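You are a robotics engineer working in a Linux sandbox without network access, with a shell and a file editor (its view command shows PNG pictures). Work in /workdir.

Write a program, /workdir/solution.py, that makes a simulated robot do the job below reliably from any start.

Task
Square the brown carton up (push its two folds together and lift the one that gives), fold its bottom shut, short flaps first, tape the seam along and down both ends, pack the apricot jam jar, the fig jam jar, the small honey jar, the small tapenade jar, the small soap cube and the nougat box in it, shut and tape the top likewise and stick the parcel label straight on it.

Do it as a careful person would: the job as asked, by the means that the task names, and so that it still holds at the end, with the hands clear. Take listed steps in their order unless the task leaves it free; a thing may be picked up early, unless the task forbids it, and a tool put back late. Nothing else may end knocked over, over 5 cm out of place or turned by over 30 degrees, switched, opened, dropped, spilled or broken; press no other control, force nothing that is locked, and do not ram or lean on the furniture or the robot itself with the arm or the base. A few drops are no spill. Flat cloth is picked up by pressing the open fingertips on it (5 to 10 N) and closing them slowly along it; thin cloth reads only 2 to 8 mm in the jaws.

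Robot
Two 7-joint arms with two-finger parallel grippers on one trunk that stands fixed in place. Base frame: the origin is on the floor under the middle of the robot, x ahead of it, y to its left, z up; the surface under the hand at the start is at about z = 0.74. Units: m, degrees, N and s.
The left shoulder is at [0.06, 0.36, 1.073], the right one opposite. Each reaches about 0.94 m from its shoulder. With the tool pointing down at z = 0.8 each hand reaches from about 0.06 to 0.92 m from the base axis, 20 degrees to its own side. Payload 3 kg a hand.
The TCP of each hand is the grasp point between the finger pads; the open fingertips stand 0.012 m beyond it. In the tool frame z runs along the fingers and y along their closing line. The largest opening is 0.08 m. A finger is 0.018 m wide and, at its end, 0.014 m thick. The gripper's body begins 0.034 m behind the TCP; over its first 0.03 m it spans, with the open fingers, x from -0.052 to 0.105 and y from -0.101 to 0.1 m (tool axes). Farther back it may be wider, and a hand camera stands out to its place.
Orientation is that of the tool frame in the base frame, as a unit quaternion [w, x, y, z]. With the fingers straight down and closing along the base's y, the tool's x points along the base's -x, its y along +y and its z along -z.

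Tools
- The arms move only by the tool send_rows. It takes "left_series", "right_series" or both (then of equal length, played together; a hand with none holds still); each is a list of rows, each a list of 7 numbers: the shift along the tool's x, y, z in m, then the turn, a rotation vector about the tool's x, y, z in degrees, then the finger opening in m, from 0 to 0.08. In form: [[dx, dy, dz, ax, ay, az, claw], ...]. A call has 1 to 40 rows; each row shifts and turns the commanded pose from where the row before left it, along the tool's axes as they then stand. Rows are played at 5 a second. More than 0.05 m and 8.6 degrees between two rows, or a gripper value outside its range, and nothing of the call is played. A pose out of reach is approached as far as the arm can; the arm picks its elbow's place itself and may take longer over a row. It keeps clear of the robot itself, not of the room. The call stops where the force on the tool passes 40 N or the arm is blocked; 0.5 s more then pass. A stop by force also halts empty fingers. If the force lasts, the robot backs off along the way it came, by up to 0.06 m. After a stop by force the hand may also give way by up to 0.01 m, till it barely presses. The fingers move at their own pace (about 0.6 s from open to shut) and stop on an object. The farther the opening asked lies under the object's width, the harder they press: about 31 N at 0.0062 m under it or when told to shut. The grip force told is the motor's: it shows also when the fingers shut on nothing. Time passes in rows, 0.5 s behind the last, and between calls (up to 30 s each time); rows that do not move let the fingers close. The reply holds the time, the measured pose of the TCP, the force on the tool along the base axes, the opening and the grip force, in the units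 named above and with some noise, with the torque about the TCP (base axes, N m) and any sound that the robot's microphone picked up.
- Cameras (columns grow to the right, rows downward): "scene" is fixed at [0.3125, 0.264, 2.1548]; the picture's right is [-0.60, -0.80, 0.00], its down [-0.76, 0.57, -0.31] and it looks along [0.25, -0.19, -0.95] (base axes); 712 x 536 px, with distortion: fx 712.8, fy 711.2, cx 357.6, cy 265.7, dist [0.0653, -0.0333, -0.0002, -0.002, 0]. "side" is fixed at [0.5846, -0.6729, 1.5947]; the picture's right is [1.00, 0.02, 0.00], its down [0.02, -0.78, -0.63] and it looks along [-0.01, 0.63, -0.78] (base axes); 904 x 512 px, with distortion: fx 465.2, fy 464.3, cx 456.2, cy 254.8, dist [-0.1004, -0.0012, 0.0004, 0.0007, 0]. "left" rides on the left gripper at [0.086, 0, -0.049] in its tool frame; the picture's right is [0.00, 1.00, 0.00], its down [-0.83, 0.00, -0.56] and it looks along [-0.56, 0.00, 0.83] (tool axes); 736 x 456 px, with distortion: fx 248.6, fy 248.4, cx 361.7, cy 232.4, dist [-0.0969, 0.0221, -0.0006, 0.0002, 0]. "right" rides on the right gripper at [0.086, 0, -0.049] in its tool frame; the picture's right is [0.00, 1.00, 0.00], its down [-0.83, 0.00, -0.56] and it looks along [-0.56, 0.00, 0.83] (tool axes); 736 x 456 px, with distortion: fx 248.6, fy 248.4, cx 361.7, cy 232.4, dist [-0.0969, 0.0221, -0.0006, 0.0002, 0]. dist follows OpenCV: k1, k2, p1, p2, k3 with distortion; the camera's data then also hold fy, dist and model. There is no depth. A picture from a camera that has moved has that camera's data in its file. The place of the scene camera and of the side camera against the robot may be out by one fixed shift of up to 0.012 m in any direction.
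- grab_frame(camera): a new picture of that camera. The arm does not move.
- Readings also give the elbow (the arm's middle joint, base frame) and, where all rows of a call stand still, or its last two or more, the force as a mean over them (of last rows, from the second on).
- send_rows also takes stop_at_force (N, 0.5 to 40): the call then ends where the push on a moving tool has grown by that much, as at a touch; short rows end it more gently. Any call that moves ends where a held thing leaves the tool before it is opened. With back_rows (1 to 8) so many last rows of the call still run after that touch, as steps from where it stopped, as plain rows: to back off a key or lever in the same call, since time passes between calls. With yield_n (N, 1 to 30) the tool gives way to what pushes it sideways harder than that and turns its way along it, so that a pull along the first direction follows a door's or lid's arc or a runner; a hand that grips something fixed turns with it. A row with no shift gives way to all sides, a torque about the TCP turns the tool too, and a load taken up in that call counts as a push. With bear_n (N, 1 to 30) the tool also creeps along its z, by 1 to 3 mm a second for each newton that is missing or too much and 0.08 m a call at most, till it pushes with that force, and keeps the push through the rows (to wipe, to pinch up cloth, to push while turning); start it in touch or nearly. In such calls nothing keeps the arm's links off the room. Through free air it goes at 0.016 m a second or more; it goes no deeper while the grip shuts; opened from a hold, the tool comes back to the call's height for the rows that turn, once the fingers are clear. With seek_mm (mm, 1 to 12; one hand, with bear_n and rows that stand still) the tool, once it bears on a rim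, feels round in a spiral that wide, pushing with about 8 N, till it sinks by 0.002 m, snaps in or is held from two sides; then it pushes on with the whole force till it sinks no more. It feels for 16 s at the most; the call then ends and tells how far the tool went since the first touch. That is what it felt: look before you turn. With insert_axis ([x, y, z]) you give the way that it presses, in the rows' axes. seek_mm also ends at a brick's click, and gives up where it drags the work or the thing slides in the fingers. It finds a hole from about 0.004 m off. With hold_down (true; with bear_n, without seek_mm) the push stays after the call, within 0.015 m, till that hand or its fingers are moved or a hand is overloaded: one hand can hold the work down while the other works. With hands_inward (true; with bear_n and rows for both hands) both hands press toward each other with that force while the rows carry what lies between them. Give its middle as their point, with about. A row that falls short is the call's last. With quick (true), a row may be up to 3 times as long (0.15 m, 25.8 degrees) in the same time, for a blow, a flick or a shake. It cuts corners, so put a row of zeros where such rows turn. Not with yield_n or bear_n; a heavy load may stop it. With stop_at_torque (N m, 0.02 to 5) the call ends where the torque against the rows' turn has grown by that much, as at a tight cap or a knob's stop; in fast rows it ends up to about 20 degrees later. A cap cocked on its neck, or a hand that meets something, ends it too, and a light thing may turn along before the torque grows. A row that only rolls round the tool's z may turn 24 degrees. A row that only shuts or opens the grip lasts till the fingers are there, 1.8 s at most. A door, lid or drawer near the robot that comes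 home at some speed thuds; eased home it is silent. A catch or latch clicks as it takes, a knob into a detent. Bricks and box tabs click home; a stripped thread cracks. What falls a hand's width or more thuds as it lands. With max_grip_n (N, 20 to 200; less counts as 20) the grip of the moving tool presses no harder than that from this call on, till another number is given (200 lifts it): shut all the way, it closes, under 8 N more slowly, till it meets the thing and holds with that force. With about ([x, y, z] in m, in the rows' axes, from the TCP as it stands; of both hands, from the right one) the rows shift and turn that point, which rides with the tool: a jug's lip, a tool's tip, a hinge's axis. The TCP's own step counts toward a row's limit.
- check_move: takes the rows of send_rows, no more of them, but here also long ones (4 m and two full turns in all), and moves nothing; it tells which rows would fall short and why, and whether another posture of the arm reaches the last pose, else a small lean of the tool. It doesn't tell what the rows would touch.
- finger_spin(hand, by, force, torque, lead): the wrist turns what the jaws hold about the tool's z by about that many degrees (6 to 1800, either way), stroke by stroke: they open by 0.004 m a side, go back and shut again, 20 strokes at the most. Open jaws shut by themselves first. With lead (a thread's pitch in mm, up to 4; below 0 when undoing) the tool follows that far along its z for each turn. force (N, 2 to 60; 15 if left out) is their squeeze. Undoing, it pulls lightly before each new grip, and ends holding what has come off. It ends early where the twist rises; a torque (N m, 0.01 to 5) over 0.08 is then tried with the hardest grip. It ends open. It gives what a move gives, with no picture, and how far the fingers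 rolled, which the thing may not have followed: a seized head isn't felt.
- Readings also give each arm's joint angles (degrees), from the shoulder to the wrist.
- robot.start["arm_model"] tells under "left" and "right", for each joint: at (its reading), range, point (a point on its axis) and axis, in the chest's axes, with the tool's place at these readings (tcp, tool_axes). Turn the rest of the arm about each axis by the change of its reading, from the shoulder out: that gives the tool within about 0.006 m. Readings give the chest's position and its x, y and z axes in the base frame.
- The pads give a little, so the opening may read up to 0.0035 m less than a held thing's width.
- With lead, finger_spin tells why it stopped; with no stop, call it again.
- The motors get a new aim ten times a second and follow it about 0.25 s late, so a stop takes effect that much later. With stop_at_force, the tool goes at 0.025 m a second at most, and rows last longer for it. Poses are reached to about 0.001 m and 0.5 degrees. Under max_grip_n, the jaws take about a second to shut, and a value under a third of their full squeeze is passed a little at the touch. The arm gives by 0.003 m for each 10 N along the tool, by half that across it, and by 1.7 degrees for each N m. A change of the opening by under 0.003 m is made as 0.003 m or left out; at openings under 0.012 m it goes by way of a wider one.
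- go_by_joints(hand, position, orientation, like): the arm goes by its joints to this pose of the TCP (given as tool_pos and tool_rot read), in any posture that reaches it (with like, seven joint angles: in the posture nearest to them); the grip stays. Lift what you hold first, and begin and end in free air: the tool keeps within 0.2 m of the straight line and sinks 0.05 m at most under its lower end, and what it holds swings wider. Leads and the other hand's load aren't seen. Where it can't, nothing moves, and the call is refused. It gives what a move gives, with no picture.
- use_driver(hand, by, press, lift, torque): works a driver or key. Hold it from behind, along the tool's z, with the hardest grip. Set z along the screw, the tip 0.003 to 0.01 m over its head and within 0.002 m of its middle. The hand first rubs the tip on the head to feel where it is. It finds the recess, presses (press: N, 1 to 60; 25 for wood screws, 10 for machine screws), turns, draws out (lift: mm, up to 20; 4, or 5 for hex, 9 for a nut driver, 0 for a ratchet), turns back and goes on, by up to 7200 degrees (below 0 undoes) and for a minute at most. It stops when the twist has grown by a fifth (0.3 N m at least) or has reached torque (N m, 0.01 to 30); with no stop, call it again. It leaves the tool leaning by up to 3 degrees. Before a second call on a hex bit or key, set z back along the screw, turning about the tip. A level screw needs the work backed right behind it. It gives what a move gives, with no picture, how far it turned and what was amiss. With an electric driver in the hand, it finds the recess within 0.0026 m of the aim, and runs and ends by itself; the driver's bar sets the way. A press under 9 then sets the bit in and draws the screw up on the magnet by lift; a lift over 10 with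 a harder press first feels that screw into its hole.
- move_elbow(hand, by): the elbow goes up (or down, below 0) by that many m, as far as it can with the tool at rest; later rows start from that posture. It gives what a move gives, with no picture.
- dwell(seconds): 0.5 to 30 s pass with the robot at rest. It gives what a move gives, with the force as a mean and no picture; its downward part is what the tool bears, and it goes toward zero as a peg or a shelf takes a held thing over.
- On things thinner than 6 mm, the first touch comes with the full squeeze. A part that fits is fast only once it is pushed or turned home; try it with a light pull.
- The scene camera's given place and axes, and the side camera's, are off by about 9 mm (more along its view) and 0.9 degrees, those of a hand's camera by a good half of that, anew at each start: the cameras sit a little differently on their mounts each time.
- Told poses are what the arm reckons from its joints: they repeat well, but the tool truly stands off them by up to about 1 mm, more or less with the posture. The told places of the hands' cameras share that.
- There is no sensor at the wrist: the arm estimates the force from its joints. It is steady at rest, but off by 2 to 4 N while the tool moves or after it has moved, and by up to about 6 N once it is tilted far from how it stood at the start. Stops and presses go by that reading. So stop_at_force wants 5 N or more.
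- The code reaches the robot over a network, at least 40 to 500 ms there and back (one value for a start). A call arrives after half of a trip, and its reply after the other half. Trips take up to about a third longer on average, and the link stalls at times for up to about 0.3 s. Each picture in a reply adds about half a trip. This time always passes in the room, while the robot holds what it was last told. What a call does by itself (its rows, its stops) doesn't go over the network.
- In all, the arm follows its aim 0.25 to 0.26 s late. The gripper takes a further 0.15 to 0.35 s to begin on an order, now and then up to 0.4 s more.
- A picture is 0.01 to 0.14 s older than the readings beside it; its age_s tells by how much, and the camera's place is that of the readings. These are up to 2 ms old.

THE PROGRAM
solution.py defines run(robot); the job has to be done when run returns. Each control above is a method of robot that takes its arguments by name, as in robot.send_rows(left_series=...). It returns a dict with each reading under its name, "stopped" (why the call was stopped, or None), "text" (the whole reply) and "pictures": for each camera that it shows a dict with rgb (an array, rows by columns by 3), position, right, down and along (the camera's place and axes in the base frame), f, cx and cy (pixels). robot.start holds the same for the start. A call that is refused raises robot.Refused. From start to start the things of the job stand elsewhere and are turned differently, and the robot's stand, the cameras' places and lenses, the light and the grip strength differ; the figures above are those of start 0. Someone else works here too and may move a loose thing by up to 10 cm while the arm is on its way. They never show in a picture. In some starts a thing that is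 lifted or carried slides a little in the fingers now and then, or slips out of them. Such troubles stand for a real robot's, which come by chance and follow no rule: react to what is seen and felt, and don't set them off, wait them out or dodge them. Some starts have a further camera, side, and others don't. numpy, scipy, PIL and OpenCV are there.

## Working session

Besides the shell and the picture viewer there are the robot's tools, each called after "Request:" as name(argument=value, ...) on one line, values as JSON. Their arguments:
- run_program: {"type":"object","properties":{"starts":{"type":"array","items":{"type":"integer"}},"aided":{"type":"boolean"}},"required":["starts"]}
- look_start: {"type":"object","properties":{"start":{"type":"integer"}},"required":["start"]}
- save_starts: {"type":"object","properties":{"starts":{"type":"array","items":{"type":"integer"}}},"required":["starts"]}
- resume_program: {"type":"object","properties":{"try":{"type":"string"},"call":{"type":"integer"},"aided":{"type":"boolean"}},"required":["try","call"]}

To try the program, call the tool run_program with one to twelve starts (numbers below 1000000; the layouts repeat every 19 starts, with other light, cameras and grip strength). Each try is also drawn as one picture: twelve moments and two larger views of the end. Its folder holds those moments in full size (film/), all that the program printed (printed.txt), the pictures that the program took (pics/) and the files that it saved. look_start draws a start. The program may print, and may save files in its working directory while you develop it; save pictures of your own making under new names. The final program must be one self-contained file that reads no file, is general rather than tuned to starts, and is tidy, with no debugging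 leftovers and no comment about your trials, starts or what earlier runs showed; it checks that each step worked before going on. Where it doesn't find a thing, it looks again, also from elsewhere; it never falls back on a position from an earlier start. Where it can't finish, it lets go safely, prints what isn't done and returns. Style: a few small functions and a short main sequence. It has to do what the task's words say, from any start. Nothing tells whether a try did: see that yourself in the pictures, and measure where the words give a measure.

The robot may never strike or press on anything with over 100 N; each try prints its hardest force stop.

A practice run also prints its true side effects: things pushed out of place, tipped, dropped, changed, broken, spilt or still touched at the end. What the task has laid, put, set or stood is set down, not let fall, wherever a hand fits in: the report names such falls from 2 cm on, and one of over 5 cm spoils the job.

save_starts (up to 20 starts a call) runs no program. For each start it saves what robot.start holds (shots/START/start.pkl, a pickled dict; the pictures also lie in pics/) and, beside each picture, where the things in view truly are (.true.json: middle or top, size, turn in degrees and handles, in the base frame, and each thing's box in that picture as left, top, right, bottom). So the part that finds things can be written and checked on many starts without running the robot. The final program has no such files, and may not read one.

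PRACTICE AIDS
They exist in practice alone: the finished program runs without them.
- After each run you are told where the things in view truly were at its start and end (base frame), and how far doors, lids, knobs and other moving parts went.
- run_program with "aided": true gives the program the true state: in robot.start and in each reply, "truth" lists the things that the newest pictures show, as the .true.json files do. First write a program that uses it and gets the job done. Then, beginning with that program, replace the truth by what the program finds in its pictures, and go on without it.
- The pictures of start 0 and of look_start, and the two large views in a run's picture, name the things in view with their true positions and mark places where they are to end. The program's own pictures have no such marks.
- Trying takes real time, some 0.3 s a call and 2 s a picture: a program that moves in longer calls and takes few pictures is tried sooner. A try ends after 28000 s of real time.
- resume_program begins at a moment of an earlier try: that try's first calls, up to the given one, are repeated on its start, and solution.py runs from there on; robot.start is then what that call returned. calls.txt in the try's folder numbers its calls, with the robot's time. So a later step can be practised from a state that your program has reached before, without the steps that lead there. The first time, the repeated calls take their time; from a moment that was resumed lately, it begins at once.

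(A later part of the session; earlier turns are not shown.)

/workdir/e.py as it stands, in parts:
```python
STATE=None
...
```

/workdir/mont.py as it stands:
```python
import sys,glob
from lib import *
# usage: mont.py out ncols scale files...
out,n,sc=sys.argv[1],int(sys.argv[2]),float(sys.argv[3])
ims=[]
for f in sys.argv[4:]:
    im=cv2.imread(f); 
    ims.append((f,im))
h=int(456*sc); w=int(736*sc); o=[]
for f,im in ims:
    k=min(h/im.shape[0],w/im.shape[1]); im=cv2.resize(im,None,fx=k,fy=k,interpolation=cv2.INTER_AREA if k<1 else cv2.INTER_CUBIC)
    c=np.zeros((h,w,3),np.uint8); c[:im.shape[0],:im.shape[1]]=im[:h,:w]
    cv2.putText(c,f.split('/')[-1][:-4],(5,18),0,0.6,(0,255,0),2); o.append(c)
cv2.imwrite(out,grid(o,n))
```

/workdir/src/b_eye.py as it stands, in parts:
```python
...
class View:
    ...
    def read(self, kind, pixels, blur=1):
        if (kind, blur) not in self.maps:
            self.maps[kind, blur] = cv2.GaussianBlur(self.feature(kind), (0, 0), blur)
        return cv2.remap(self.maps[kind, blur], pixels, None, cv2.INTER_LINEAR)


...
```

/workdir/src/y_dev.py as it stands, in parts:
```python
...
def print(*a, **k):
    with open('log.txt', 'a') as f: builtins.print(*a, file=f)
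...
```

View /workdir/m.png

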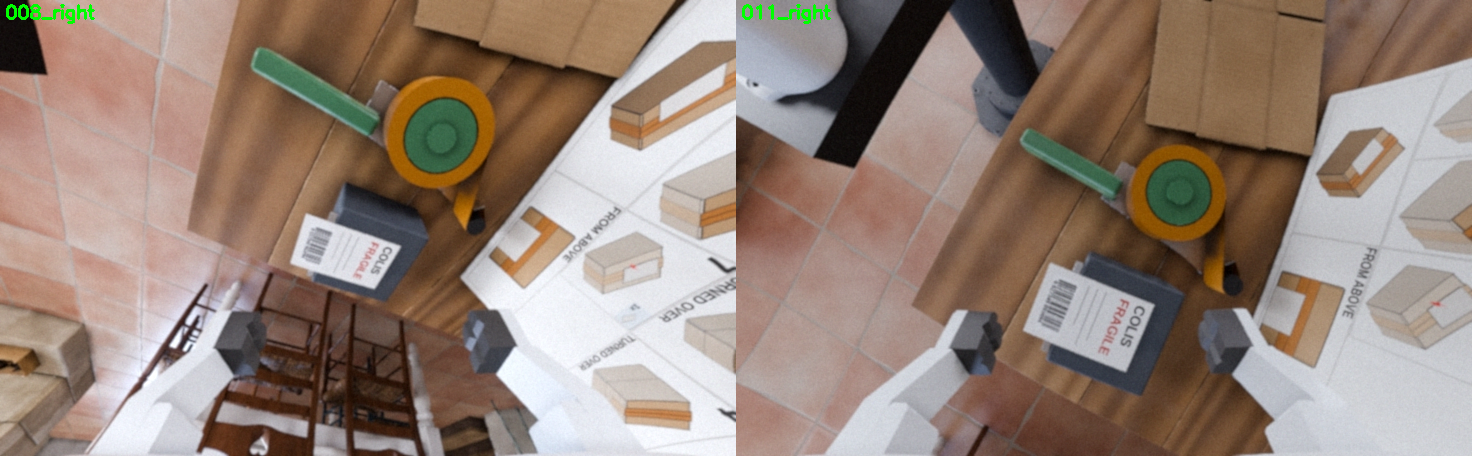

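```bash
cd /workdir && cat > V <<'E'
#!/bin/bash
# V run first last [width]: log lines between two call numbers
awk -v a=$2 -v b=$3 '/^#/{n=substr($1,2)+0} n>=a&&n<=b' runs/$1/log.txt | sed -E 's/ STATE.*//; s/\| th [0-9]+ /| /; s/[BFLR][BT]:(90|89) //g; s/(\.[0-9][0-9])[0-9]+/\1/g; s/  +/ /g; s/approached as far as the arm can//' | cut -c1-${4:-170}
E
chmod +x V; for s in 100 101 105; do grep -n -B16 "no tape is heard" runs/067_start$s/log.txt | grep -oE "#[0-9]+" | sed -n '1p;$p' | tr '\n' ' '; echo; done; ./V 067_start100 127 142;  ./V 067_start101 316 334; ./V 067_start105 338 354
```

```text
#115 #126 
#317 #329 
#324 #335 
#127 run |r 779,-23,1140 e 0,1,-0 F -1,2,-8 w 22.0 | in 609,-16,900 y177
#128 run |r 682,-197,1139 e 0,1,-1 F 1,3,-5 w 22.0 | in 609,-16,900 y177
#129 run |r 705,-264,996 e -0,-0,-1 F 2,0,-5 w 22.0 | in 609,-16,900 y177
#130 run |r 656,-254,952 e 0,-0,-1 F 2,1,-4 w 22.0 | in 609,-16,900 y177
#131 run |r 611,-259,895 e 0,0,-1 F 1,2,-4 w 22.0 | in 609,-16,900 y177
#132 run |r 592,-275,802 e 1,0,-1 F 1,1,-2 w 22.0 | in 609,-15,900 y177
#133 run |r 598,-280,768 e 0,1,-2 F 3,2,-1 w 22.0 | in 609,-15,900 y177
#134 run |r 598,-280,769 e 1,1,-1 F 3,2,1 | in 609,-15,900 y177
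#135 run |r 597,-280,919 e 0,1,-1 F 1,1,-1 | in 609,-15,900 y177
#136 park |l 450,280,1080 e 0,0,-0 F 0,-3,1 | BB:52 LB:87 RB:87 in 609,-16,900 y176
#137 find |r 618,-261,979 e 0,1,-1 F 0,2,-0 | BB:52 LB:87 RB:87 in 609,-16,900 y176
 > 138 find tape gun 645,-260,4 n0 true 645,-261,769 y3 t0 [0.92] 4s
#139 park |l 568,188,1119 e -1,1,1 F -0,-1,-1 |r 569,-212,1117 e 1,1,-1 F 2,1,-1 | BB:52 FB:51 LB:87 RB:87 in 609,-16,900 y176
 > 141 see_carton 608,-15,-4 (90, 90, 52, 52) | BB:52 FB:51 LB:87 RB:87 in 609,-16,900 y176 [0.41, 0.58] 1s
 > left -0,-2,1,2,17,19,18,19,15,20,21,22,0,-3
 > right -2,-2,2,1,15,12,27,26,9,6,7,7,-1,0
#142 is_taped |l 442,197,1068 e -0,-0,1 F 1,-0,0 |r 799,-149,1026 e 0,0,-1 F 3,1,-1 | BB:52 FB:51 LB:87 RB:87 in 609,-16,900 y176
 > left 0,-0,2,1,0,1
 > right 2,3,4,1,2,4
#317 run |r 746,-397,989 e -0,0,-0 F 1,-3,-2 w 21.8 | in 572,-82,747 y0
#318 roll |r 770,-80,965 e 1,1,0 F 1,-5,-3 w 21.8 | in 572,-82,747 y0
 > gun seen 53,6,-11 0.65
 > true slip 5,0,0 grip 30.9
#320 roll |r 765,-81,973 e 1,1,1 F 2,-4,-6 w 21.8 | in 572,-82,747 y0
#321 roll |r 755,-81,972 e 1,1,0 F 1,-3,-4 w 21.8 | in 572,-82,747 y0
#322 roll |r 750,-81,973 e 1,1,0 F 4,-3,-5 w 21.8 | in 572,-82,747 y0
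#323 roll |r 747,-81,973 e 2,1,1 F 6,-3,-4 w 21.8 | in 571,-82,747 y0
#324 roll |r 746,-81,974 e 2,1,2 F 6,-2,-4 w 22.1 | in 571,-82,747 y0
#325 roll |r 745,-81,974 e 2,1,1 F 7,-3,-4 w 22.1 | in 571,-82,747 y0
#326 roll |r 745,-81,974 e 3,1,1 F 7,-3,-4 w 22.1 | in 571,-82,747 y0
 > press 125,64 False
#327 roll |r 743,-81,973 e 2,1,1 F 7,-3,-3 w 22.1 | in 571,-82,747 y0
 > twist 0
#328 roll |r 742,-80,1018 e 1,1,2 F 7,-3,-3 w 22.1 | in 571,-82,747 y0
#329 roll |r 742,-80,1018 e 1,1,2 F 7,-2,-3 w 22.1 | in 571,-82,747 y0
Trouble: no tape is heard coming off the roll
#330 run |r 741,-81,1073 e 0,1,0 F 2,-3,-5 w 21.8 | in 571,-82,747 y0
#331 run |r 655,-260,1073 e -0,1,0 F 3,-2,-3 w 21.8 | in 571,-82,747 y0
#332 run |r 697,-398,999 e 0,1,1 F 2,-2,-4 w 21.8 | in 571,-82,747 y0
#333 run |r 635,-390,955 e -0,1,1 F 1,-5,-2 w 21.8 | in 571,-82,747 y0
#334 run |r 578,-396,897 e 0,1,-0 F -0,-3,-3 w 21.8 | in 571,-82,747 y0
#338 run |r 697,-226,985 e -2,1,-0 F -0,1,-5 w 21.9 | in 569,-12,747 y0
#339 run |r 640,-220,942 e -1,1,-1 F 0,1,-3 w 21.9 | in 569,-12,747 y0
#340 run |r 590,-222,889 e -1,1,2 F 0,1,2 w 21.9 | FT:88 in 569,-12,747 y0
#341 run |r 566,-230,799 e -1,0,0 F 0,2,-1 w 21.9 | in 569,-12,747 y0
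#342 run |r 570,-232,769 e -1,2,1 F 0,2,-1 w 21.9 | in 569,-12,747 y0
#343 run |r 570,-233,767 e -1,2,0 F -0,1,0 | in 569,-12,747 y0
#344 run |r 570,-234,917 e -1,1,-0 F 0,-0,0 | FT:88 in 569,-12,747 y0
#345 park |l 450,280,1082 e -1,0,1 F 1,0,-1 | BT:38 LT:86 RT:87 in 569,-12,747 y0
#346 find |r 582,-222,980 e -1,1,0 F -0,0,-0 | BT:38 FT:28 LT:86 RT:87 in 569,-12,747 y0
 > 347 find tape gun 618,-221,-6 n0 true 616,-221,769 y-7 t0 [0.87] 3s
#348 park |l 531,191,1052 e 0,-0,3 F 1,0,-1 |r 529,-207,1050 e -1,1,0 F 1,-1,0 | BT:38 FT:28 LT:86 RT:87 in 569,-12,747 y0
#349 park |r 530,-208,1050 e -0,0,1 F 1,2,1 | BT:38 FT:28 LT:86 RT:87 in 569,-12,747 y0
 > 351 see_carton 569,-11,1 (90, 90, 52, 52) | BT:38 FT:28 LT:86 RT:87 in 569,-12,747 y0 [0.37, 0.47] 1s
 > left -5,-0,-2,6,4,13,-7,1,4,8,-3,1,-5,-0
 > right 0,5,-1,-1,-2,-2,11,9,1,1,-1,-1,1,-2
#352 is_taped |l 387,185,1002 e 0,-2,4 F 2,1,-1 |r 770,-130,958 e 0,-1,0 F 1,2,-1 | BT:38 FT:28 LT:86 RT:87 in 569,-12,747 y0
 > left 2,1,1,1,2,1
 > right 3,2,-3,3,0,5
```

```bash
cd /workdir && ./V 067_start100 112 126;  ./V 067_start101 312 316; ./V 067_start105 320 336
```

```text
#112 run |r 746,-265,988 e 0,0,-1 F -0,3,-6 w 22.0 | in 610,-15,900 y177
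#113 roll |r 806,-23,1033 e 0,1,-1 F 0,1,-6 w 22.0 | in 610,-15,900 y177
 > gun seen 37,-11,-12 0.75
 > true slip 5,-2,-1 grip 21.3
#115 roll |r 799,-24,1036 e -0,1,-0 F 0,2,-7 w 22.0 | in 610,-15,900 y177
#116 roll |r 789,-23,1035 e -0,1,-1 F 2,2,-4 w 22.0 | in 610,-15,900 y177
#117 roll |r 786,-24,1036 e 2,0,-0 F 5,2,-4 w 22.0 | in 610,-15,900 y177
#118 roll |r 784,-24,1036 e 1,0,0 F 5,0,-5 w 22.1 | in 610,-15,900 y177
#119 roll |r 782,-24,1036 e 1,0,0 F 6,1,-6 w 22.2 | in 610,-15,900 y177
#120 roll |r 781,-24,1036 e 1,0,0 F 5,0,-6 w 22.4 | in 610,-15,900 y177
#121 roll |r 781,-24,1036 e 2,0,-0 F 5,0,-6 w 22.4 | in 610,-15,900 y177
 > press 105,59 False
#122 roll |r 779,-24,1036 e 1,0,-0 F 5,0,-6 w 22.4 | in 610,-15,900 y177
#123 roll |r 779,-23,1036 e 1,0,-0 F 5,0,-5 w 23.4 | in 610,-15,900 y177
#124 roll |r 780,-24,1036 e 2,-0,-0 F 4,-0,-4 w 24.4 | in 609,-16,900 y177
 > twist 6
#125 roll |r 779,-23,1079 e 1,0,-1 F 3,4,-7 w 24.6 | in 609,-16,900 y177
#126 roll |r 779,-23,1082 e 1,1,-1 F 1,2,-7 w 22.7 | in 609,-16,900 y177
Trouble: no tape is heard coming off the roll
#312 grip_gun |r 557,-414,968 e 1,1,-1 F 1,-0,0 | in 572,-82,747 y0
#313 grip_gun |r 557,-414,768 e 0,1,-1 F -0,-4,1 | in 572,-82,747 y0
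#314 grip_gun |r 556,-414,768 e -0,1,-1 F -2,-4,2 w 21.8 | in 572,-82,747 y0
#315 seal |l 533,-74,853 e 0,0,5 F -1,3,4 | in 572,-82,747 y0
 > gun seen 123,-8,42 0.63
 > true slip 6,-1,-0 grip 31.3
#321 grip_gun |r 564,-233,969 e -1,1,-0 F -0,2,0 | in 569,-12,747 y0
#322 grip_gun |r 564,-233,768 e -1,1,-1 F 0,2,2 | FT:88 in 569,-12,747 y0
#323 grip_gun |r 564,-233,768 e -1,1,-1 F 0,1,3 w 21.9 | FT:88 in 569,-12,747 y0
#324 seal |l 531,-4,853 e 1,-1,5 F 0,3,5 | FT:88 in 569,-12,747 y0
 > gun seen 35,-39,-23 0.68
 > true slip 5,-1,0 grip 43.1
#326 run |r 745,-223,989 e -1,1,-1 F -2,-0,-5 w 21.9 | in 569,-12,747 y0
#327 roll |r 766,-9,965 e -2,1,-0 F -1,-0,-4 w 21.9 | in 569,-12,747 y0
 > gun seen 91,-52,21 0.61
 > true slip 3,-1,1 grip 42.8
#329 roll |r 759,-7,960 e -1,2,1 F 0,-0,-3 w 21.9 | in 569,-12,747 y0
#330 roll |r 750,-7,960 e -1,1,0 F 3,0,-6 w 21.9 | in 569,-12,747 y0
#331 roll |r 748,-7,960 e -0,1,1 F 5,0,-6 w 21.9 | in 569,-12,747 y0
#332 roll |r 747,-7,960 e -0,1,1 F 6,0,-6 w 21.9 | in 569,-12,747 y0
 > press 34,62 False
#333 roll |r 746,-7,960 e 0,1,1 F 5,-0,-5 w 21.9 | in 569,-12,747 y0
 > twist 0
#334 roll |r 746,-8,1003 e -0,0,-1 F 6,-1,-5 w 21.9 | in 569,-12,747 y0
#335 roll |r 746,-8,1004 e 0,0,-0 F 6,-2,-5 w 21.9 | in 569,-12,747 y0
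Trouble: no tape is heard coming off the roll
#336 run |r 744,-8,1060 e -2,0,-0 F -1,1,-7 w 21.9 | in 569,-12,747 y0
```

```bash
cd /workdir && cat src/b_eye.py
```

```text
# ---------------------------------------------------------------- cameras

# logarithms of red over green, green over blue, and green
COLOURS = {'white': (0.05, 0.04, 5.2), 'black': (0.1, 0.03, 3.6), 'steel': (0.08, 0.05, 4.9), 'slate': (-0.02, -0.06, 4.0),
           'green': (-0.5, 0.38, 4.5), 'olive': (0.03, 0.58, 4.65), 'purple': (0.44, -0.4, 3.9),
           'orange': (0.58, 1.0, 4.45), 'yellow': (0.25, 1.0, 4.85)}


class View:
    """A picture with its camera, whose place on its mount is put right by `error` (shift, turn)."""

    def __init__(self, picture, error=np.zeros(6)):
        told = Rotation.from_matrix(np.column_stack([picture[k] for k in ('right', 'down', 'along')]))
        self.place = picture['position'] + told.apply(error[:3])
        self.axes = (told * Rotation.from_rotvec(error[3:])).as_matrix()
        self.focus = vec(picture['f'], picture.get('fy', picture['f']))
        self.centre, self.dist = vec(picture['cx'], picture['cy']), vec(*picture.get('dist', [0] * 5))
        self.picture, self.rgb, self.maps = picture, np.asarray(picture['rgb'], np.uint8), {}

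    def pixels(self, points):
        local = (points - self.place) @ self.axes
        depth = np.maximum(local[..., 2], 1e-3)
        x, y = local[..., 0] / depth, local[..., 1] / depth
        k1, k2, p1, p2, k3 = self.dist
        r2 = np.minimum(x * x + y * y, 5)
        scale = 1 + r2 * (k1 + r2 * (k2 + r2 * k3)) + 2 * (p1 * y + p2 * x)
        return (np.stack([x * scale + p2 * r2, y * scale + p1 * r2], -1) * self.focus + self.centre).astype(np.float32)

    def on_table(self, pixels):
        plain = (np.reshape(pixels, (-1, 1, 2)).astype(float) - self.centre) / self.focus
        plain = cv2.undistortPointsIter(plain, np.eye(3), self.dist, None, None, (3, 20, 1e-9))[:, 0]
        rays = np.c_[plain, np.ones(len(plain))] @ self.axes.T
        return self.place + rays * (TABLE - self.place[2]) / rays[:, 2:]

    def feature(self, kind):
        """Per pixel: its likeness to a colour, its 'tone' toward yellow, or an 'edge' as a vector at twice its angle."""
        red, green, blue = cv2.split(np.log(cv2.GaussianBlur(self.rgb.astype(np.float32), (0, 0), 0.7) + 12))
        if kind == 'tone':
            return green - blue
        if kind in COLOURS:
            tones = np.dstack([red - green, np.minimum(green - blue, 1), green])
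            return np.exp(-(((tones - COLOURS[kind]) / (0.2, 0.3, 0.9)) ** 2).sum(2)).astype(np.float32)
        gy, gx = np.gradient(np.dstack([0.3 * red + 0.5 * green + 0.2 * blue, 2 * (red - green), green - blue]), axis=(0, 1))
        strength = (gx * gx + gy * gy).sum(2, keepdims=True)
        return np.dstack([(gx * gx - gy * gy).sum(2), (2 * gx * gy).sum(2)]) / (strength + 0.001)

    def read(self, kind, pixels, blur=1):
        if (kind, blur) not in self.maps:
            self.maps[kind, blur] = cv2.GaussianBlur(self.feature(kind), (0, 0), blur)
        return cv2.remap(self.maps[kind, blur], pixels, None, cv2.INTER_LINEAR)


def table_features(view):
    """Features of the picture as seen from straight above: their places, pixels and marks."""
    steps = np.arange(-0.32, 0.32, 0.001)
    grid = np.stack(np.broadcast_arrays(0.64 + steps[:, None], 0.28 * np.sign(view.place[1]) + steps, TABLE), -1)
    plan = cv2.remap(np.ascontiguousarray(view.rgb[..., 1]), view.pixels(grid), None, cv2.INTER_LINEAR)
    points, marks = cv2.SIFT_create(3000, contrastThreshold=0.008, enable_precise_upscale=True).detectAndCompute(plan, None)
    places = grid[0, 0] + 0.001 * np.array([(p.pt[1], p.pt[0], 0) for p in points])
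    return places, view.pixels(places), marks


def mount_error(pictures):
    """The shift and turn of a hand's camera that make its pictures agree with each other."""
    pairs = []
    for (i, a), (j, b) in combinations(enumerate(table_features(View(p)) for p in pictures), 2):
        near = (np.abs(a[0][:, None, :2] - b[0][:, :2]).max(2) < 0.05).astype(np.uint8)
        same = [m[0] for m in cv2.BFMatcher().knnMatch(a[2], b[2], 2, near)
                if len(m) == 2 and m[0].distance < 0.7 * m[1].distance]
        if same:
            pairs.append((i, j, a[1][[m.queryIdx for m in same]], b[1][[m.trainIdx for m in same]]))

    def misses(error):
        views, out = [View(p, error) for p in pictures], [0.1 * error]
        for i, j, a, b in pairs:
            a, b, base = views[i].on_table(a), views[j].on_table(b), views[i].place - views[j].place
            way = base - (a - views[i].place) * base[2] / (TABLE - views[i].place[2])
            way /= np.linalg.norm(way, axis=1, keepdims=True)       # a feature above the table misses only this way
            out.append(np.cross(a - b, way)[:, 2])
        return np.concatenate(out)

    error = np.zeros(6)
    for scale in (0.003, 0.001, 0.0006):
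        error = least_squares(misses, error, loss='arctan', f_scale=scale).x
    return error


# ---------------------------------------------------------------- fitting shapes to pictures

# short strokes along a thing's edges, points of known colour, panels (corner, side, side) that may hide strokes
Shape = namedtuple('Shape', 'lines spots panels', defaults=({}, ()))
SURE, CLEAR, FAIR = 0.7, 0.47, 0.35     # how well a shape matches


def placed(points, poses):
    """The points of a shape at each of the poses (x, y, yaw)."""
    x, y, yaw = np.reshape(poses, (-1, 3)).T[..., None]
    u, v, z = np.reshape(points, (-1, 3)).T
    return np.stack(np.broadcast_arrays(x + u * cos(yaw) - v * sin(yaw), y + u * sin(yaw) + v * cos(yaw), z), -1)


def strokes(*lines):
    """Cuts lines, each given by its corners, into short strokes."""
    out = []
    for corners in lines:
        for a, b in zip(corners, corners[1:]):
            points = np.linspace(a, b, int(np.linalg.norm(b - a) / 0.008) + 2)
            out.append(np.stack([points[:-1], points[1:]], 1))
    return np.vstack(out)


def ring(x, y, z, radius, first=0, last=360):
    return np.array([(x + radius * cos(a), y + radius * sin(a), z) for a in arc(first, last)])


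def oblong(half_x, half_y, z):
    return np.array([(u * half_x, v * half_y, z) for u, v in ((1, 1), (-1, 1), (-1, -1), (1, -1), (1, 1))])


def of_panels(panels):
    return Shape(strokes(*([o, o + a, o + a + b, o + b, o] for o, a, b in panels)), panels=panels)


def in_sight(shape, pose, view):
    """The strokes that none of the shape's panels hides."""
    eye = turn(Z, -pose[2]) @ (view.place - vec(*pose[:2], 0))
    middles, seen = shape.lines.mean(1), np.ones(len(shape.lines), bool)
    for origin, a, b in shape.panels:
        local = np.linalg.inv(np.column_stack([a, b, unit(np.cross(a, b))]))
        near, far = local @ (eye - origin), (middles - origin) @ local.T
        hit = near + (far - near) * near[2] / (near[2] - far[:, 2:] + 1e-9)
        seen &= (far[:, 2] * np.sign(near[2]) > -0.004) | (np.abs(hit[:, :2] - 0.5).max(1) > 0.5)
    return shape.lines[seen]


def clarity(view, lines, poses, blur):
    """How well the picture's edges follow each of the strokes at each of the poses, from -1 to 1."""
    ends = view.pixels(placed(lines, poses))
    u, v = np.moveaxis(ends[:, 1::2] - ends[:, ::2], -1, 0)
    edge = view.read('edge', (ends[:, 1::2] + ends[:, ::2]) / 2, blur)
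    return (edge[..., 0] * (v * v - u * u) - edge[..., 1] * 2 * u * v) / (u * u + v * v + 1e-6)


def fit(views, shape, guess, spans):
    """The pose within `spans` of the guess at which the shape matches the views best, and how well it does."""
    sights = [(view, in_sight(shape, guess, view)) for view in views]

    def merit(poses, blur, skip=1):
        out = []
        for part in np.array_split(poses, len(poses) // 1000 + 1):
            edges = np.hstack([clarity(view, lines[::skip], part, blur) for view, lines in sights]).mean(1)
            colours = [np.mean([view.read(colour, view.pixels(placed(points, part)), blur).mean(1) for view in views], 0)
                       for colour, points in shape.spots.items()]
            out.append(np.prod([np.maximum(edges, 0), *colours], 0) ** (1 / (1 + len(colours))))
        return np.concatenate(out)

    pitch = vec(0.007, 0.007, 0.8 / np.abs(shape.lines[..., :2]).max() ** 0.9)
    poses = guess + np.array(list(product(*(p * np.arange(-(s // p), s // p + 1) for s, p in zip(spans, pitch)))))
    poses = poses[np.argsort(-merit(poses, 4, sum(len(lines) for _, lines in sights) // 120 + 1))[:60]]
    steps = np.array(list(product((0, -1, 1), repeat=3))) * pitch * np.sign(spans)
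    for blur, size in ((2.5, 0.5), (1.5, 0.3), (1, 0.15), (1, 0.1), (1, 0.05), (1, 0.03)):
        around = poses[:, None] + size * steps
        merits = merit(around.reshape(-1, 3), blur).reshape(len(poses), -1)
        order = np.argsort(-merits.max(1))[:len(poses) // 3 + 1]
        poses = around[order, merits[order].argmax(1)]
    return poses[0], merits.max()


# ---------------------------------------------------------------- the shapes of the things

FLAP, ZOOM = 0.07, 5
HALF_LONG, HALF_WIDE = 0.1015, 0.0715      # centre to the middle of a wall
ON_FLAPS, ON_BOTTOM = 0.1665, 0.098        # height of the shut upper face
TRAY, FEEDER = TABLE + 0.005, TABLE + 0.0755
PLATE = ((-0.038, 0.022), (-0.037, -0.032), (0.099, -0.045), (0.14, -0.055), (0.145, -0.046), (0.063, 0.0255), (-0.038, 0.022))

Good = namedtuple('Good', 'name colour width height grip slot')
GOODS = [Good('apricot jam jar', 'orange', 0.041, 0.058, 0.017, (1, -1)),
         Good('fig jam jar', 'purple', 0.041, 0.058, 0.017, (1, 1)),
         Good('small honey jar', 'yellow', 0.041, 0.058, 0.017, (-1, -1)),
         Good('small tapenade jar', 'black', 0.041, 0.058, 0.017, (-1, 1)),
         Good('small soap cube', 'olive', 0.046, 0.045, 0.014, (0, -1)),
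         Good('nougat box', 'white', 0.05, 0.04, 0.012, (0, 1))]


def flat_shape(angle):
    """The upper layer of the flat carton, which is open by `angle`: a short and a long wall with their flaps."""
    fold, short, panels = vec(-0.17, 0, TABLE + 0.0058), 0.14 * vec(cos(angle), 0, sin(angle)), []
    for first, wall, hinge in ((fold, short, 0.0445 * Y), (fold + short, 0.2 * X, 0.0475 * Y)):
        slot = 0.003 * unit(wall)
        panels.append((first - hinge, wall, 2 * hinge))
        panels += [(first + slot + s * hinge, wall - 2 * slot, s * FLAP * Y) for s in (-1, 1)]
    return of_panels(panels)


def lying_shape(half_y, half_z, ends):
    """The carton lying open toward the robot, with flaps standing out from these ends."""
    corners, panels = oblong(half_y, half_z, 0)[:, [2, 0, 1]] + (TABLE + half_z) * Z, []
    for a, b in zip(corners, corners[1:]):
        slot = 0.005 * unit(b - a)
        panels.append((a - 0.047 * X, b - a, 0.094 * X))
        panels += [(a + slot + 0.047 * end * X, b - a - 2 * slot, FLAP * end * X) for end in ends]
    return of_panels(panels)


def box_shape(height, angles):
    """The standing carton with its upper flaps (near, far, left, right) at these angles: 0 is upright, 90 shut."""
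    corners = oblong(HALF_LONG + 0.001, HALF_WIDE + 0.001, TABLE + 0.001)
    panels = [(a, b - a, (height - 0.003) * Z) for a, b in zip(corners, corners[1:])]
    for side, angle in zip((-X, X, Y, -Y), angles):
        reach, half, sunk = (HALF_LONG, 0.067, 0.0045) if side[0] else (HALF_WIDE, 0.097, 0.0015)
        edge = half * np.cross(Z, side)
        panels.append((reach * side + (TABLE + height - sunk) * Z - edge, 2 * edge, FLAP * (Z * cos(angle) - side * sin(angle))))
    return of_panels(panels)


def gun_shape(face):
    """The tape gun lying with its roll up (1) or its steel plate up (-1)."""
    top, mirror = TABLE + 0.058, vec(1, face, 1)
    handle = [np.linspace((-0.15, y, TABLE + 0.038), (-0.045, y, TABLE + 0.038), 12) for y in (-0.027, -0.016, -0.005)]
    if face > 0:
        lines = [ring(0.035, 0.009, top - 0.003, r) for r in (0.0365, 0.054)]
        spots = {'green': np.vstack([handle[1], ring(0.035, 0.009, top, 0.028)]), 'orange': ring(0.035, 0.009, top, 0.046)}
    else:
        lines = [np.c_[PLATE, [top] * 7], ring(0.035, 0.009, top - 0.005, 0.054, 20, 160)]
        spots = {'green': handle[1], 'orange': ring(0.035, 0.009, top - 0.005, 0.046, 40, 140),
                 'steel': ring(0.02, -0.007, top, 0.018)}
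    return Shape(strokes(*lines, *handle[::2]) * mirror, {colour: points * mirror for colour, points in spots.items()})


def standing_gun_shape(side):
    """The tape gun standing on an edge, with its plate to the left (1) or to the right (-1) of its nose."""
    rot, lift = turn(Y, -7 if side > 0 else -22) @ turn(X, 90 * side), (TABLE + 0.048) * Z
    handle = [np.linspace((-0.154, 0.009 * side - 0.016, z), (-0.045, 0.009 * side - 0.016, z), 12) for z in (-0.016, 0, 0.016)]
    rims = [ring(0.035, 0.009, z, 0.054, 100 * side - 40, 100 * side + 40) for z in (-0.024, 0.024)]
    plate = np.c_[PLATE[4:] if side > 0 else PLATE[1:4], [-0.0275] * 3]
    tape, nose = vec((0.103, -0.003, 0.024), (0.133, -0.058, 0.024)), vec((0.154, -0.053, -0.024), (0.154, -0.053, 0.024))
    lines = strokes(plate, tape, nose, *rims, np.vstack([handle[0][::-1], handle[2]]))
    return Shape(lines @ rot.T + lift, {'green': handle[1] @ rot.T + lift})


def held_gun_shape():
    """Handle, plate and roll as the hand that holds the gun sees them: along its x, z and -y, enlarged for a finer fit."""
    sides = [vec((-0.0265, -0.0145, y), (0.055, -0.0145, y)) for y in (-0.00975, 0.00975)]
    ends = [vec((-0.0315, -0.016, -0.006), (-0.0315, -0.016, 0.006)),
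            *(vec((-0.0135, z, -0.026), (-0.0135, z, -0.038)) for z in (0.026, 0.029))]
    rim = ring(-0.0865, -0.025, 0.0235, 0.054, -75, -20)[:, [0, 2, 1]]
    return Shape(strokes(*(ZOOM * line for line in (*sides, *ends, *ends, rim))))


def good_shape(good, floor):
    top, half = floor + good.height, good.width / 2
    if good.slot[0]:
        return Shape(strokes(ring(0, 0, top, half), ring(0, 0, top, 0.016)),
                     {good.colour: ring(0, 0, top, 0.0185), 'white': ring(0, 0, top, 0.012)})
    return Shape(strokes(oblong(half, half, top)), {good.colour: strokes(oblong(half - 0.006, half - 0.006, top))[:, 0]})


def label_shape(z, ground=None):
    spots = {'white': strokes(oblong(0.053, 0.034, z))[:, 0]}
    if ground:
        spots[ground] = np.array([(x, y, z) for x in (-0.02, 0, 0.02, 0.04) for y in (-0.048, 0.048)])
    return Shape(strokes(oblong(0.057, 0.038, z)), spots)
```

```bash
cd /workdir && cat t_g.py; cat vd.py; for d in runs/067_start*; do grep -aE "gun seen|true slip" $d/log.txt | sed -E 's/   > +//; s/gun seen //; s/true slip /T/; s/ grip.*//; s/ 0(\.[0-9][0-9])[0-9]+/ \1/' | paste -d' ' - - - - | sed "s/^/${d#*start}: /" | head -4; done
```

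```text
from off import *
import glob
rows=[]
for run in sorted(glob.glob('runs/06[46]_start*')):
    L=[d for d in looks(run) if d['tag']=='find' and d['cam']=='left'][:1]
    for d in L:
        v=View(loadpic(d['file']),vec(*d['err'])); out=[]
        lg=np.log(cv2.GaussianBlur(v.rgb.astype(np.float32),(0,0),0.7)+12); ton=np.dstack([lg[...,0]-lg[...,1],lg[...,1]-lg[...,2],lg[...,1]]); W=[]
        for g in GOODS:
            t=d['truth'].get(g.name)
            if not t: out.append('-'); continue
            sh=good_shape(g,TRAY); p,m=fit([v],sh,vec(*t['centre'][:2],t['yaw']),(0.007,0.007,0 if g.slot[0] else 5))
            e=clarity(v,sh.lines,p[None],1).mean(); c=[v.read(k,v.pixels(placed(q,p))).mean() for k,q in sh.spots.items()]
            out.append('/'.join('%.0f'%(100*x) for x in (e,*c)))
            if 'white' in sh.spots: W.append(np.median(cv2.remap(ton,v.pixels(placed(sh.spots['white'],p)),None,1)[0],0))
        print(run[-2:],*out,'white',np.median(W,0).round(2),'hand',np.median(ton[-12:,250:480].reshape(-1,3),0).round(2))
"""Offline access to the pictures of a run."""
import json, glob, os
from lib import *
def looks(run):
    pics=[(f,json.load(open(f))['position']) for f in sorted(glob.glob(run+'/pics/*.json')) if 'true' not in f and not os.path.basename(f).startswith('000')]
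    out=[]; k=0
    for l in open(run+'/looks.jsonl'):
        d=json.loads(l); j=k
        while j<len(pics) and not (d['cam'] in pics[j][0].split('/')[-1] and np.abs(np.array(pics[j][1])-d['position']).max()<2e-4): j+=1
        if j==len(pics): continue
        k=j+1; d['file']=pics[j][0].replace('.json','.png'); out.append(d)
    return out
if __name__=='__main__':
    import sys,subprocess
    L=looks(sys.argv[1]); tags=sys.argv[4:]
    fs=[d['file'] for d in L if d['tag'] in tags and d['cam']!='scene']
    subprocess.run(['python','mont.py','v/m.png',sys.argv[2],sys.argv[3]]+fs)
100: 59,-22,-2 .77 T5,-1,-0 37,-11,-12 .75 T5,-2,-1
100: 64,-14,4 .68 T6,-1,-0 34,-5,-13 .77 T4,-1,-1
101: 105,-10,28 .65 T7,-0,-0 72,3,1 .68 T6,0,0
101: 123,-8,42 .63 T6,-1,-0 53,6,-11 .65 T5,0,0
101: 84,-6,5 .70 T6,1,0 62,10,-6 .69 T5,2,1
102: 48,-4,-10 .87 T4,-1,0 28,19,2 .80 T4,-1,1
102: 45,8,-14 .85 T5,0,-0 18,32,-8 .79 T4,-0,0
102: 51,8,-9 .85 T5,0,-0 29,25,-4 .81 T5,-0,1
103: 58,-9,-13 .86 T6,-2,-0 44,9,-4 .78 T5,-2,0
103: 37,10,-19 .86 T5,-0,-0 35,22,-8 .78 T4,-1,1
103: 39,26,-20 .85 T5,2,-0 38,10,-17 .87 T4,0,-0
103: 27,35,-7 .79 T5,0,1 43,8,-14 .86 T5,0,0
104: 41,-15,-20 .83 T7,-0,-0 27,3,-13 .75 T5,0,1
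104: 55,-13,-13 .84 T6,0,0 35,7,-16 .78 T6,1,1
105: 47,-43,-26 .74 T5,-1,-0 71,-54,3 .66 T4,-2,1
105: 35,-39,-23 .68 T5,-1,0 91,-52,21 .61 T3,-1,1
105: 41,-24,-24 .75 T5,0,0 86,-41,11 .70 T4,-1,1
105: 37,-48,-18 .69 T3,-1,0 70,-62,14 .63 T2,-2,1
106: 21,-3,-29 .80 T5,-1,-0 57,18,25 .73 T5,-1,1
106: 57,-1,-6 .82 T3,-0,0 54,26,25 .73 T4,0,1
106: 41,6,-6 .79 T3,-0,0 46,27,22 .74 T3,-0,1
106: 77,9,5 .78 T4,1,-0 47,30,5 .76 T3,0,1
95: 91,-29,13 .57 T7,-1,-0 94,-14,20 .51 T6,-1,0
95: 67,3,8 .59 T6,1,0 68,9,5 .70 T5,1,1
95: 86,-19,18 .61 T6,-0,0 73,-1,15 .57 T5,0,1
95: 49,-1,-2 .72 T5,1,0 52,12,4 .66 T4,1,0
96: 77,-14,-2 .80 T7,-0,0 60,-6,-3 .73 T5,0,1
96: 65,-10,-6 .80 T6,0,0 61,-8,-3 .75 T5,0,1
96: 72,-5,-3 .75 T7,0,-0 59,5,-5 .75 T5,1,1
96: 64,-7,-5 .82 T5,0,0 53,-8,-5 .76 T5,0,1
97: 73,-11,2 .76 T6,-1,-0 64,10,4 .75 T7,-0,1
97: 52,2,-10 .78 T5,0,-0 44,20,-11 .76 T6,1,0
97: 74,-6,-9 .80 T5,1,0 41,16,-15 .76 T6,1,1
97: 56,-13,-13 .82 T5,-0,-0 50,11,-5 .76 T5,0,0
98: 72,-8,-1 .85 T5,-0,-0 35,13,-10 .79 T4,1,1
99: 61,-5,-13 .85 T7,-1,-0 60,4,-3 .75 T6,-2,0
99: 54,-0,-10 .87 T5,0,0 24,14,-10 .75 T4,-1,0
99: 22,4,-18 .86 T4,-0,0 35,4,-13 .86 T4,0,0
99: 32,18,4 .77 T3,-1,1 54,15,-12 .86 T5,2,0
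```

```bash
cd /workdir && python - <<'E'
import glob,re
n=0
for f in sorted(glob.glob('runs/0[56]*_start*/log.txt')):
    prev=None
    L=open(f,errors='ignore').read().split('\n')
    T=[(i,l) for i,l in enumerate(L) if 'true slip' in l]
    out=[]
    for i,l in T:
        m=re.search(r'>\s*(\S*) ?true slip (-?\d+),(-?\d+),(-?\d+) grip ([\d.]+)',l)
        if not m: continue
        x,z,a=map(int,m.group(2,3,4)); n+=1
        if abs(x-5)>3 or abs(z)>3 or abs(a)>2: out.append(f'{m[1]}:{x},{z},{a}/g{float(m[5]):.0f}')
    if out and f[5:8]>='059': print(f[5:-8],len(T),*out[:10])
print(n)
E
grep -ac "left the tool" runs/067_start*/log.txt | tr '\n' ' '; for s in 99 103; do grep -a -B2 "STOP.*left the tool" runs/067_start$s/log.txt | grep -a STOP | cut -c1-60; done
```

```text
064_start61 1 up:5,-1,-12/g20
065_start59 3 :-4,-1,0/g21
065_start61 6 :-2,1,0/g20 :-2,-1,0/g20
065_start63 3 :-3,0,0/g22
065_start67 3 :-3,-1,0/g21
067_start95 14 :5,4,0/g25 :5,4,0/g25
146
runs/067_start100/log.txt:0 runs/067_start101/log.txt:0 runs/067_start102/log.txt:0 runs/067_start103/log.txt:4 runs/067_start104/log.txt:2 runs/067_start105/log.txt:0 runs/067_start106/log.txt:0 runs/067_start95/log.txt:0 runs/067_start96/log.txt:0 runs/067_start97/log.txt:0 runs/067_start98/log.txt:0 runs/067_start99/log.txt:6 #336 run |r 702,-277,1028 e -7,62,34 F 1,5,-3 w 0.0 | th 90 
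#410 run |r 669,-319,944 e -77,7,-46 F 0,2,-4 w 0.0 | th 90 
#545 run |r 735,-326,997 e 23,2,4 F 2,5,-3 w 0.0 | th 90 BT:
#373 run |r 620,-237,912 e -126,6,-77 F 1,-2,-1 w 0.0 | th 9
#384 lay_gun |r 593,-262,820 e -0,0,26 F 2,-2,-1 w 0.0 | th 
```

```bash
cd /workdir && python - <<'E'
import re
for s in (95,96,97,99,101,103,105,106):
    prev=None; out=[]; on=False
    for l in open(f'runs/067_start{s}/log.txt',errors='ignore'):
        if l.startswith('== '): on=l[3] in '378'
        m=re.match(r'#(\d+) (\w+) (.*) in (\d+),(-?\d+),(\d+) y(-?\d+)',l)
        if m:
            p=list(map(int,m.group(4,5,7)))
            if on and prev and (abs(p[0]-prev[0])+abs(p[1]-prev[1])>6 or 2<abs(p[2]-prev[2])<300): out.append(f"#{m[1]} {m[2]} {re.sub(r' e [^F]*',' ',m[3].split('| th')[0])[:60]} {prev}->{p}")
            prev=p
    print(s,*out,sep='\n  ')
E
```

```text
95
96
97
  #93 fold_long_flaps |l 603,8,915 F 2,-1,6  [604, -6, 178]->[592, -4, 178]
  #390 roll |r 737,-9,969 F 4,-3,-6 w 21.8  [562, -13, 0]->[549, -13, 0]
  #391 roll |r 737,-10,968 F 5,-3,-8 w 21.8  [549, -13, 0]->[541, -13, 0]
  #392 roll |r 737,-9,968 F 4,-1,-9 w 21.8  [541, -13, 0]->[533, -13, 1]
  #393 roll |r 737,-9,968 F 3,-1,-7 w 21.8  [533, -13, 1]->[523, -13, 1]
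  #394 roll |r 737,-10,968 F 3,-2,-7 w 21.8  [523, -13, 1]->[516, -14, 1]
  #395 roll |r 737,-10,968 F 4,-3,-7 w 21.8  [516, -14, 1]->[506, -14, 1]
99
  #87 fold_long_flaps |l 605,-7,914 F -0,3,5  [606, -19, 178]->[594, -18, 179]
  #627 lay_gun |r 639,-346,858 F 1,0,-5 w 21.8  [570, -21, -1]->[572, 1, 10]
101
  #90 fold_long_flaps |l 602,-58,915 F -0,1,3  [603, -74, 178]->[592, -72, 179]
  #390 run |r 263,-78,1067 F 3,-3,-3 w 21.8  [571, -83, 0]->[573, -91, 0]
103
  #92 fold_long_flaps |l 605,-5,915 F 2,0,6  [606, -18, 177]->[594, -16, 178]
105
  #96 fold_long_flaps |l 599,7,915 F -2,0,4  [604, -10, 177]->[613, -11, 176]
  #437 roll |r 737,-9,961 F 1,1,-4 w 21.9  [558, -11, -1]->[547, -11, -1]
  #438 roll |r 737,-10,961 F 3,-0,-4 w 21.9  [547, -11, -1]->[538, -11, -1]
  #439 roll |r 737,-9,961 F 2,-0,-5 w 21.9  [538, -11, -1]->[528, -11, -2]
  #440 roll |r 737,-10,960 F 2,-1,-5 w 21.9  [528, -11, -2]->[520, -11, -2]
  #441 roll |r 737,-10,961 F 1,1,-5 w 21.9  [520, -11, -2]->[513, -11, -3]
  #442 roll |r 737,-9,961 F 0,-1,-6 w 21.9  [513, -11, -3]->[503, -11, -3]
  #456 roll |r 357,-5,991 F -0,-1,6 w 22.2  [500, -10, -3]->[400, -4, -6]
106
  #513 roll |r 737,-25,969 F 2,1,1 w 21.8  [559, -20, -2]->[550, -20, -2]
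  #514 roll |r 737,-24,968 F 1,2,1 w 21.8  [550, -20, -2]->[539, -19, -2]
  #515 roll |r 736,-25,969 F 1,2,2 w 21.8  [539, -19, -2]->[531, -19, -2]
  #516 roll |r 736,-24,969 F 0,2,1 w 21.8  [531, -19, -2]->[522, -19, -2]
  #517 roll |r 736,-24,968 F 2,2,2 w 21.8  [522, -19, -2]->[514, -19, -2]
  #518 roll |r 736,-25,969 F 1,2,2 w 21.8  [514, -19, -2]->[505, -19, -2]
```

```bash
cd /workdir && ./V 067_start97 364 390 150; ./V 067_start97 303 321 150 | grep -E "fold_long|seal"
```

```text
#364 fold_long_flaps |l 522,26,874 e -1,-2,4 F 2,-0,-1 | in 569,-12,747 y0
#365 fold_long_flaps |l 522,22,858 e -1,-2,5 F 2,-1,0 |r 599,-54,850 e 0,1,-0 F 1,-4,-2 | in 569,-12,747 y0
#366 fold_long_flaps |l 530,-8,854 e 0,-2,5 F 2,1,-1 | in 569,-12,747 y0
#367 fold_long_flaps |r 600,-162,958 e 0,1,-0 F 1,-2,-3 | in 569,-12,747 y0
#368 park |r 530,-211,1040 e 1,2,-0 F -1,1,0 | in 569,-12,747 y0
 > 369 see_carton 570,-11,0 (90, 90, 90, 90) | in 569,-12,747 y0 [0.28] 0s
#370 find |r 646,-227,980 e 1,2,-0 F 0,-1,-1 | in 569,-12,747 y0
 > 371 find tape gun 674,-227,9 n0 true 673,-228,769 y8 t0 [0.94] 3s
#372 grip_gun |r 632,-249,969 e 1,1,0 F 1,-2,-0 | in 569,-12,747 y0
#373 grip_gun |r 632,-249,769 e 0,1,0 F 1,-1,-1 | in 569,-12,747 y0
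#374 grip_gun |r 632,-249,770 e 0,1,0 F 1,-0,-2 w 21.8 | in 569,-12,747 y0
#375 seal |l 530,-8,854 e -0,-2,5 F 2,1,-0 | in 569,-12,747 y0
 > gun seen 74,-6,-9 0.80
 > true slip 5,1,0 grip 42.8
#377 run |r 746,-224,989 e 0,3,-0 F 0,-4,-7 w 21.8 | in 569,-12,747 y0
#378 roll |r 766,-6,965 e -1,3,-0 F 1,-5,-7 w 21.8 | in 569,-12,747 y0
 > gun seen 41,16,-15 0.76
 > true slip 6,1,1 grip 42.8
#380 roll |r 761,-9,968 e -0,3,-1 F 2,-5,-6 w 21.8 | in 569,-12,747 y0
#381 roll |r 750,-9,968 e -1,3,-1 F 2,-5,-6 w 21.8 | in 569,-12,747 y0
#382 roll |r 746,-10,969 e 1,3,0 F 6,-4,-7 w 21.8 | in 569,-12,747 y0
#383 roll |r 745,-10,969 e 1,2,1 F 7,-3,-7 w 21.8 | in 569,-12,747 y0 NOTE ['rip']
#384 roll |r 743,-10,969 e -0,2,0 F 5,-4,-8 w 21.8 | in 566,-12,747 y0
#385 roll |r 741,-10,968 e 1,2,-0 F 6,-4,-7 w 21.8 | in 565,-12,747 y0
#386 roll |r 741,-10,968 e 1,2,-0 F 6,-4,-6 w 21.8 | in 564,-13,747 y0
#387 roll |r 739,-10,969 e 0,2,0 F 6,-4,-8 w 21.8 | in 562,-13,747 y0
#388 roll |r 739,-10,969 e 1,2,0 F 6,-3,-8 w 21.8 | in 562,-13,747 y0
 > press 130,42 False
#389 roll |r 738,-10,969 e 1,2,0 F 7,-3,-7 w 21.8 | in 562,-13,747 y0
#390 roll |r 737,-9,969 e -1,3,0 F 4,-3,-6 w 21.8 | in 549,-13,747 y0
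#303 fold_long_flaps |l 522,123,878 e -1,-1,2 F 1,-1,-1 | BT:60 FT:-28 LT:88 RT:88 in 570,-12,747 y0
#304 fold_long_flaps |l 523,28,874 e -0,-1,4 F 2,-0,1 | BT:60 FT:57 LT:88 RT:88 in 570,-12,747 y0
#305 fold_long_flaps |l 523,24,858 e -1,-2,5 F 2,-1,5 |r 599,-54,852 e -1,0,1 F 2,-4,2 | BT:87 FT:82 in 570,-12,747 y0
#306 fold_long_flaps |l 530,-5,854 e -1,-1,5 F 1,2,7 | in 570,-12,747 y0
#307 fold_long_flaps |r 600,-161,958 e -0,0,0 F 2,-1,-2 | in 570,-12,747 y0
#316 seal |l 530,-5,854 e -1,-1,5 F 2,2,6 | in 570,-12,747 y0
```

```bash
cd /workdir && ./V 067_start97 395 412 200; ./V 067_start101 385 430 230 | grep -vE "see_carton|> (left|right)" | tail -22
```

```text
#395 roll |r 737,-10,968 e -0,3,-0 F 4,-3,-7 w 21.8 | in 506,-14,747 y1
 > twist 18
#396 roll |r 737,-9,1012 e -1,3,-1 F 3,-3,-6 w 21.8 | in 506,-14,747 y1
#397 roll |r 738,-10,1021 e -0,2,-0 F 3,-3,-7 w 21.8 | in 506,-14,747 y1
#398 roll |r 735,-9,1044 e -0,3,-1 F 3,-4,-5 w 21.8 | in 506,-14,747 y1 NOTE ['snap']
#399 roll |r 724,-10,1043 e -1,2,-0 F 2,-2,-8 w 21.8 | in 506,-14,747 y1
#400 roll |r 724,-10,1041 e -1,2,-0 F 2,-2,-8 w 21.8 | in 506,-14,747 y1
#401 roll |r 724,-10,1040 e -1,2,-0 F 1,-2,-8 w 21.8 | in 506,-14,747 y1
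#402 roll |r 724,-10,1038 e -0,2,-0 F 1,-2,-9 w 21.8 | in 506,-14,747 y1
#403 roll |r 725,-10,1036 e -0,2,0 F 1,-1,-8 w 21.8 | in 506,-14,747 y1
#404 roll |r 724,-10,1034 e -0,2,0 F 2,-1,-7 w 21.8 | in 506,-14,747 y1
#405 roll |r 724,-10,1032 e -0,2,-0 F 2,-1,-8 w 21.8 | in 506,-14,747 y1
#406 roll |r 724,-10,1030 e -0,2,-0 F 2,-2,-7 w 21.8 | in 506,-14,747 y1
#407 roll |r 724,-10,1030 e -0,2,-0 F 2,-2,-7 w 21.8 | in 506,-14,747 y1
 > press 130,4 False
#408 roll |r 656,-10,1035 e -1,2,-0 F 1,-4,-6 w 21.8 | in 506,-14,747 y1
#409 along_seam |l 549,46,853 e -0,-2,4 F 0,-2,0 | in 506,-14,747 y1
#410 roll |r 355,-11,994 e 25,3,13 F 3,-4,-3 w 21.8 | in 506,-14,747 y1 NOTE ['rip']
#411 roll |r 330,-11,981 e -0,3,0 F 1,-2,-1 w 21.8 | in 506,-14,747 y1 NOTE ['rip']
#412 roll |r 252,-11,909 e 1,3,2 F 2,-4,3 w 22.1 | in 506,-14,747 y1 NOTE ['rip, rip']
Trouble: the tape has torn
#397 park |l 449,280,1079 e -1,0,-1 F -3,2,-2 | in 573,-91,747 y0
#398 find |r 430,-161,1021 e -137,230,41 F 1,-3,-1 | in 573,-91,747 y0 NOTE ['right hand out of reach, : row 1 (row 1: joint 2, 5, 6 at its end (1 is at the shoulder); short by 0.02 m and 7.0 degrees)']
#400 find |r 431,-161,1021 e -189,119,41 F 2,-2,-0 | in 573,-91,747 y0 NOTE ['right hand out of reach, : row 1 (row 1: joint 5, 6 at its end (1 is at the shoulder); short by 0.01 m and 7.0 degrees)']
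#402 find |r 431,-162,1021 e -189,338,41 F 1,-2,-1 | in 573,-91,747 y0 NOTE ['right hand out of reach, : row 1 (row 1: joint 5, 6 at its end (1 is at the shoulder); short by 0.03 m and 7.0 degrees)']
#404 find |r 433,-162,1021 e -307,188,41 F 2,-2,-0 | in 573,-91,747 y0 NOTE ['right hand out of reach, : row 1 (row 1: joint 5, 6 at its end (1 is at the shoulder); short by 0.02 m and 7.0 degrees)']
#406 find |r 433,-164,1020 e -57,186,40 F 3,-2,-0 | in 573,-91,747 y0 NOTE ['right hand out of reach, : row 1 (row 1: joint 5, 6 at its end (1 is at the shoulder); short by 0.01 m and 7.0 degrees)']
#408 find |r 435,-161,1019 e -185,-61,39 F 2,-4,-0 | in 573,-91,747 y0 NOTE ['right hand out of reach, : row 1 (row 1: joint 5, 6 at its end (1 is at the shoulder); short by 0.01 m and 6.0 degrees)']
#410 find |r 439,-144,1015 e -49,-174,35 F -1,-2,-1 | in 573,-91,747 y0 NOTE ['right hand out of reach, : row 2 (row 2: joint 5, 6 at its end (1 is at the shoulder); short by 0.01 m and 8.0 degrees)']
 > 411 find tape gun 396,84,171 n3 true 487,-154,971 y-4 t91 [0.2, 0.21, 0.44, 0.47, 0.17, 0.22, 0.51, 0.58] 98s
 > topple {1: (array([ 0.36, 0.09, 172.93]), np.float32(0.37)), -1: (array([ 0.39, 0.08, 171.05]), np.float32(0.58))}
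#412 topple_gun |r 417,-59,1000 e 33,-145,64 F 1,-2,-3 | in 573,-91,747 y0 NOTE ['right hand out of reach, : row 5 (row 5: joint 5, 6 at its end (1 is at the shoulder); short by 0.02 m and 7.0 degrees)']
Trouble: a pose was out of reach
#413 let_go |r 386,-85,1001 e 0,0,0 F 1,-1,-5 | in 573,-91,747 y0
#414 let_go |r 386,-85,1001 e -0,-1,0 F 1,-1,-4 | in 573,-91,747 y0
#415 let_go |r 385,-89,1017 e -4,26,-100 F 0,-0,-4 | in 573,-91,747 y0 NOTE ['right hand out of reach, : row 2 (row 2: joint 5, 6 at its end (1 is at the shoulder); short by 0.01 m and 0.0 degrees)']
#416 park |r 384,-88,1025 e -66,192,-55 F 1,-1,-6 | in 573,-91,747 y0 NOTE ['right hand out of reach, : row 1 (row 1: joint 5, 6 at its end (1 is at the shoulder); short by 0.02 m and 1.0 degrees)']
FAILED a pose was out of reach
#420 let_go |l 450,280,1080 e 0,0,-0 F -3,1,-0 | in 573,-91,747 y0
#421 let_go |l 450,280,1210 e 1,-0,0 F -2,-0,-2 | in 573,-91,747 y0
#422 let_go |r 384,-88,1025 e -0,0,0 F 1,-0,-6 | in 573,-91,747 y0
#423 let_go |r 383,-88,1032 e -4,29,-109 F 1,0,-4 | in 573,-91,747 y0 NOTE ['right hand out of reach, : row 1 (row 1: joint 5, 6 at its end (1 is at the shoulder); short by 0.01 m and 1.0 degrees)']
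Stopped, as a pose was out of reach. Not done: shut and tape the top; stick the label on; take the hands clear
```

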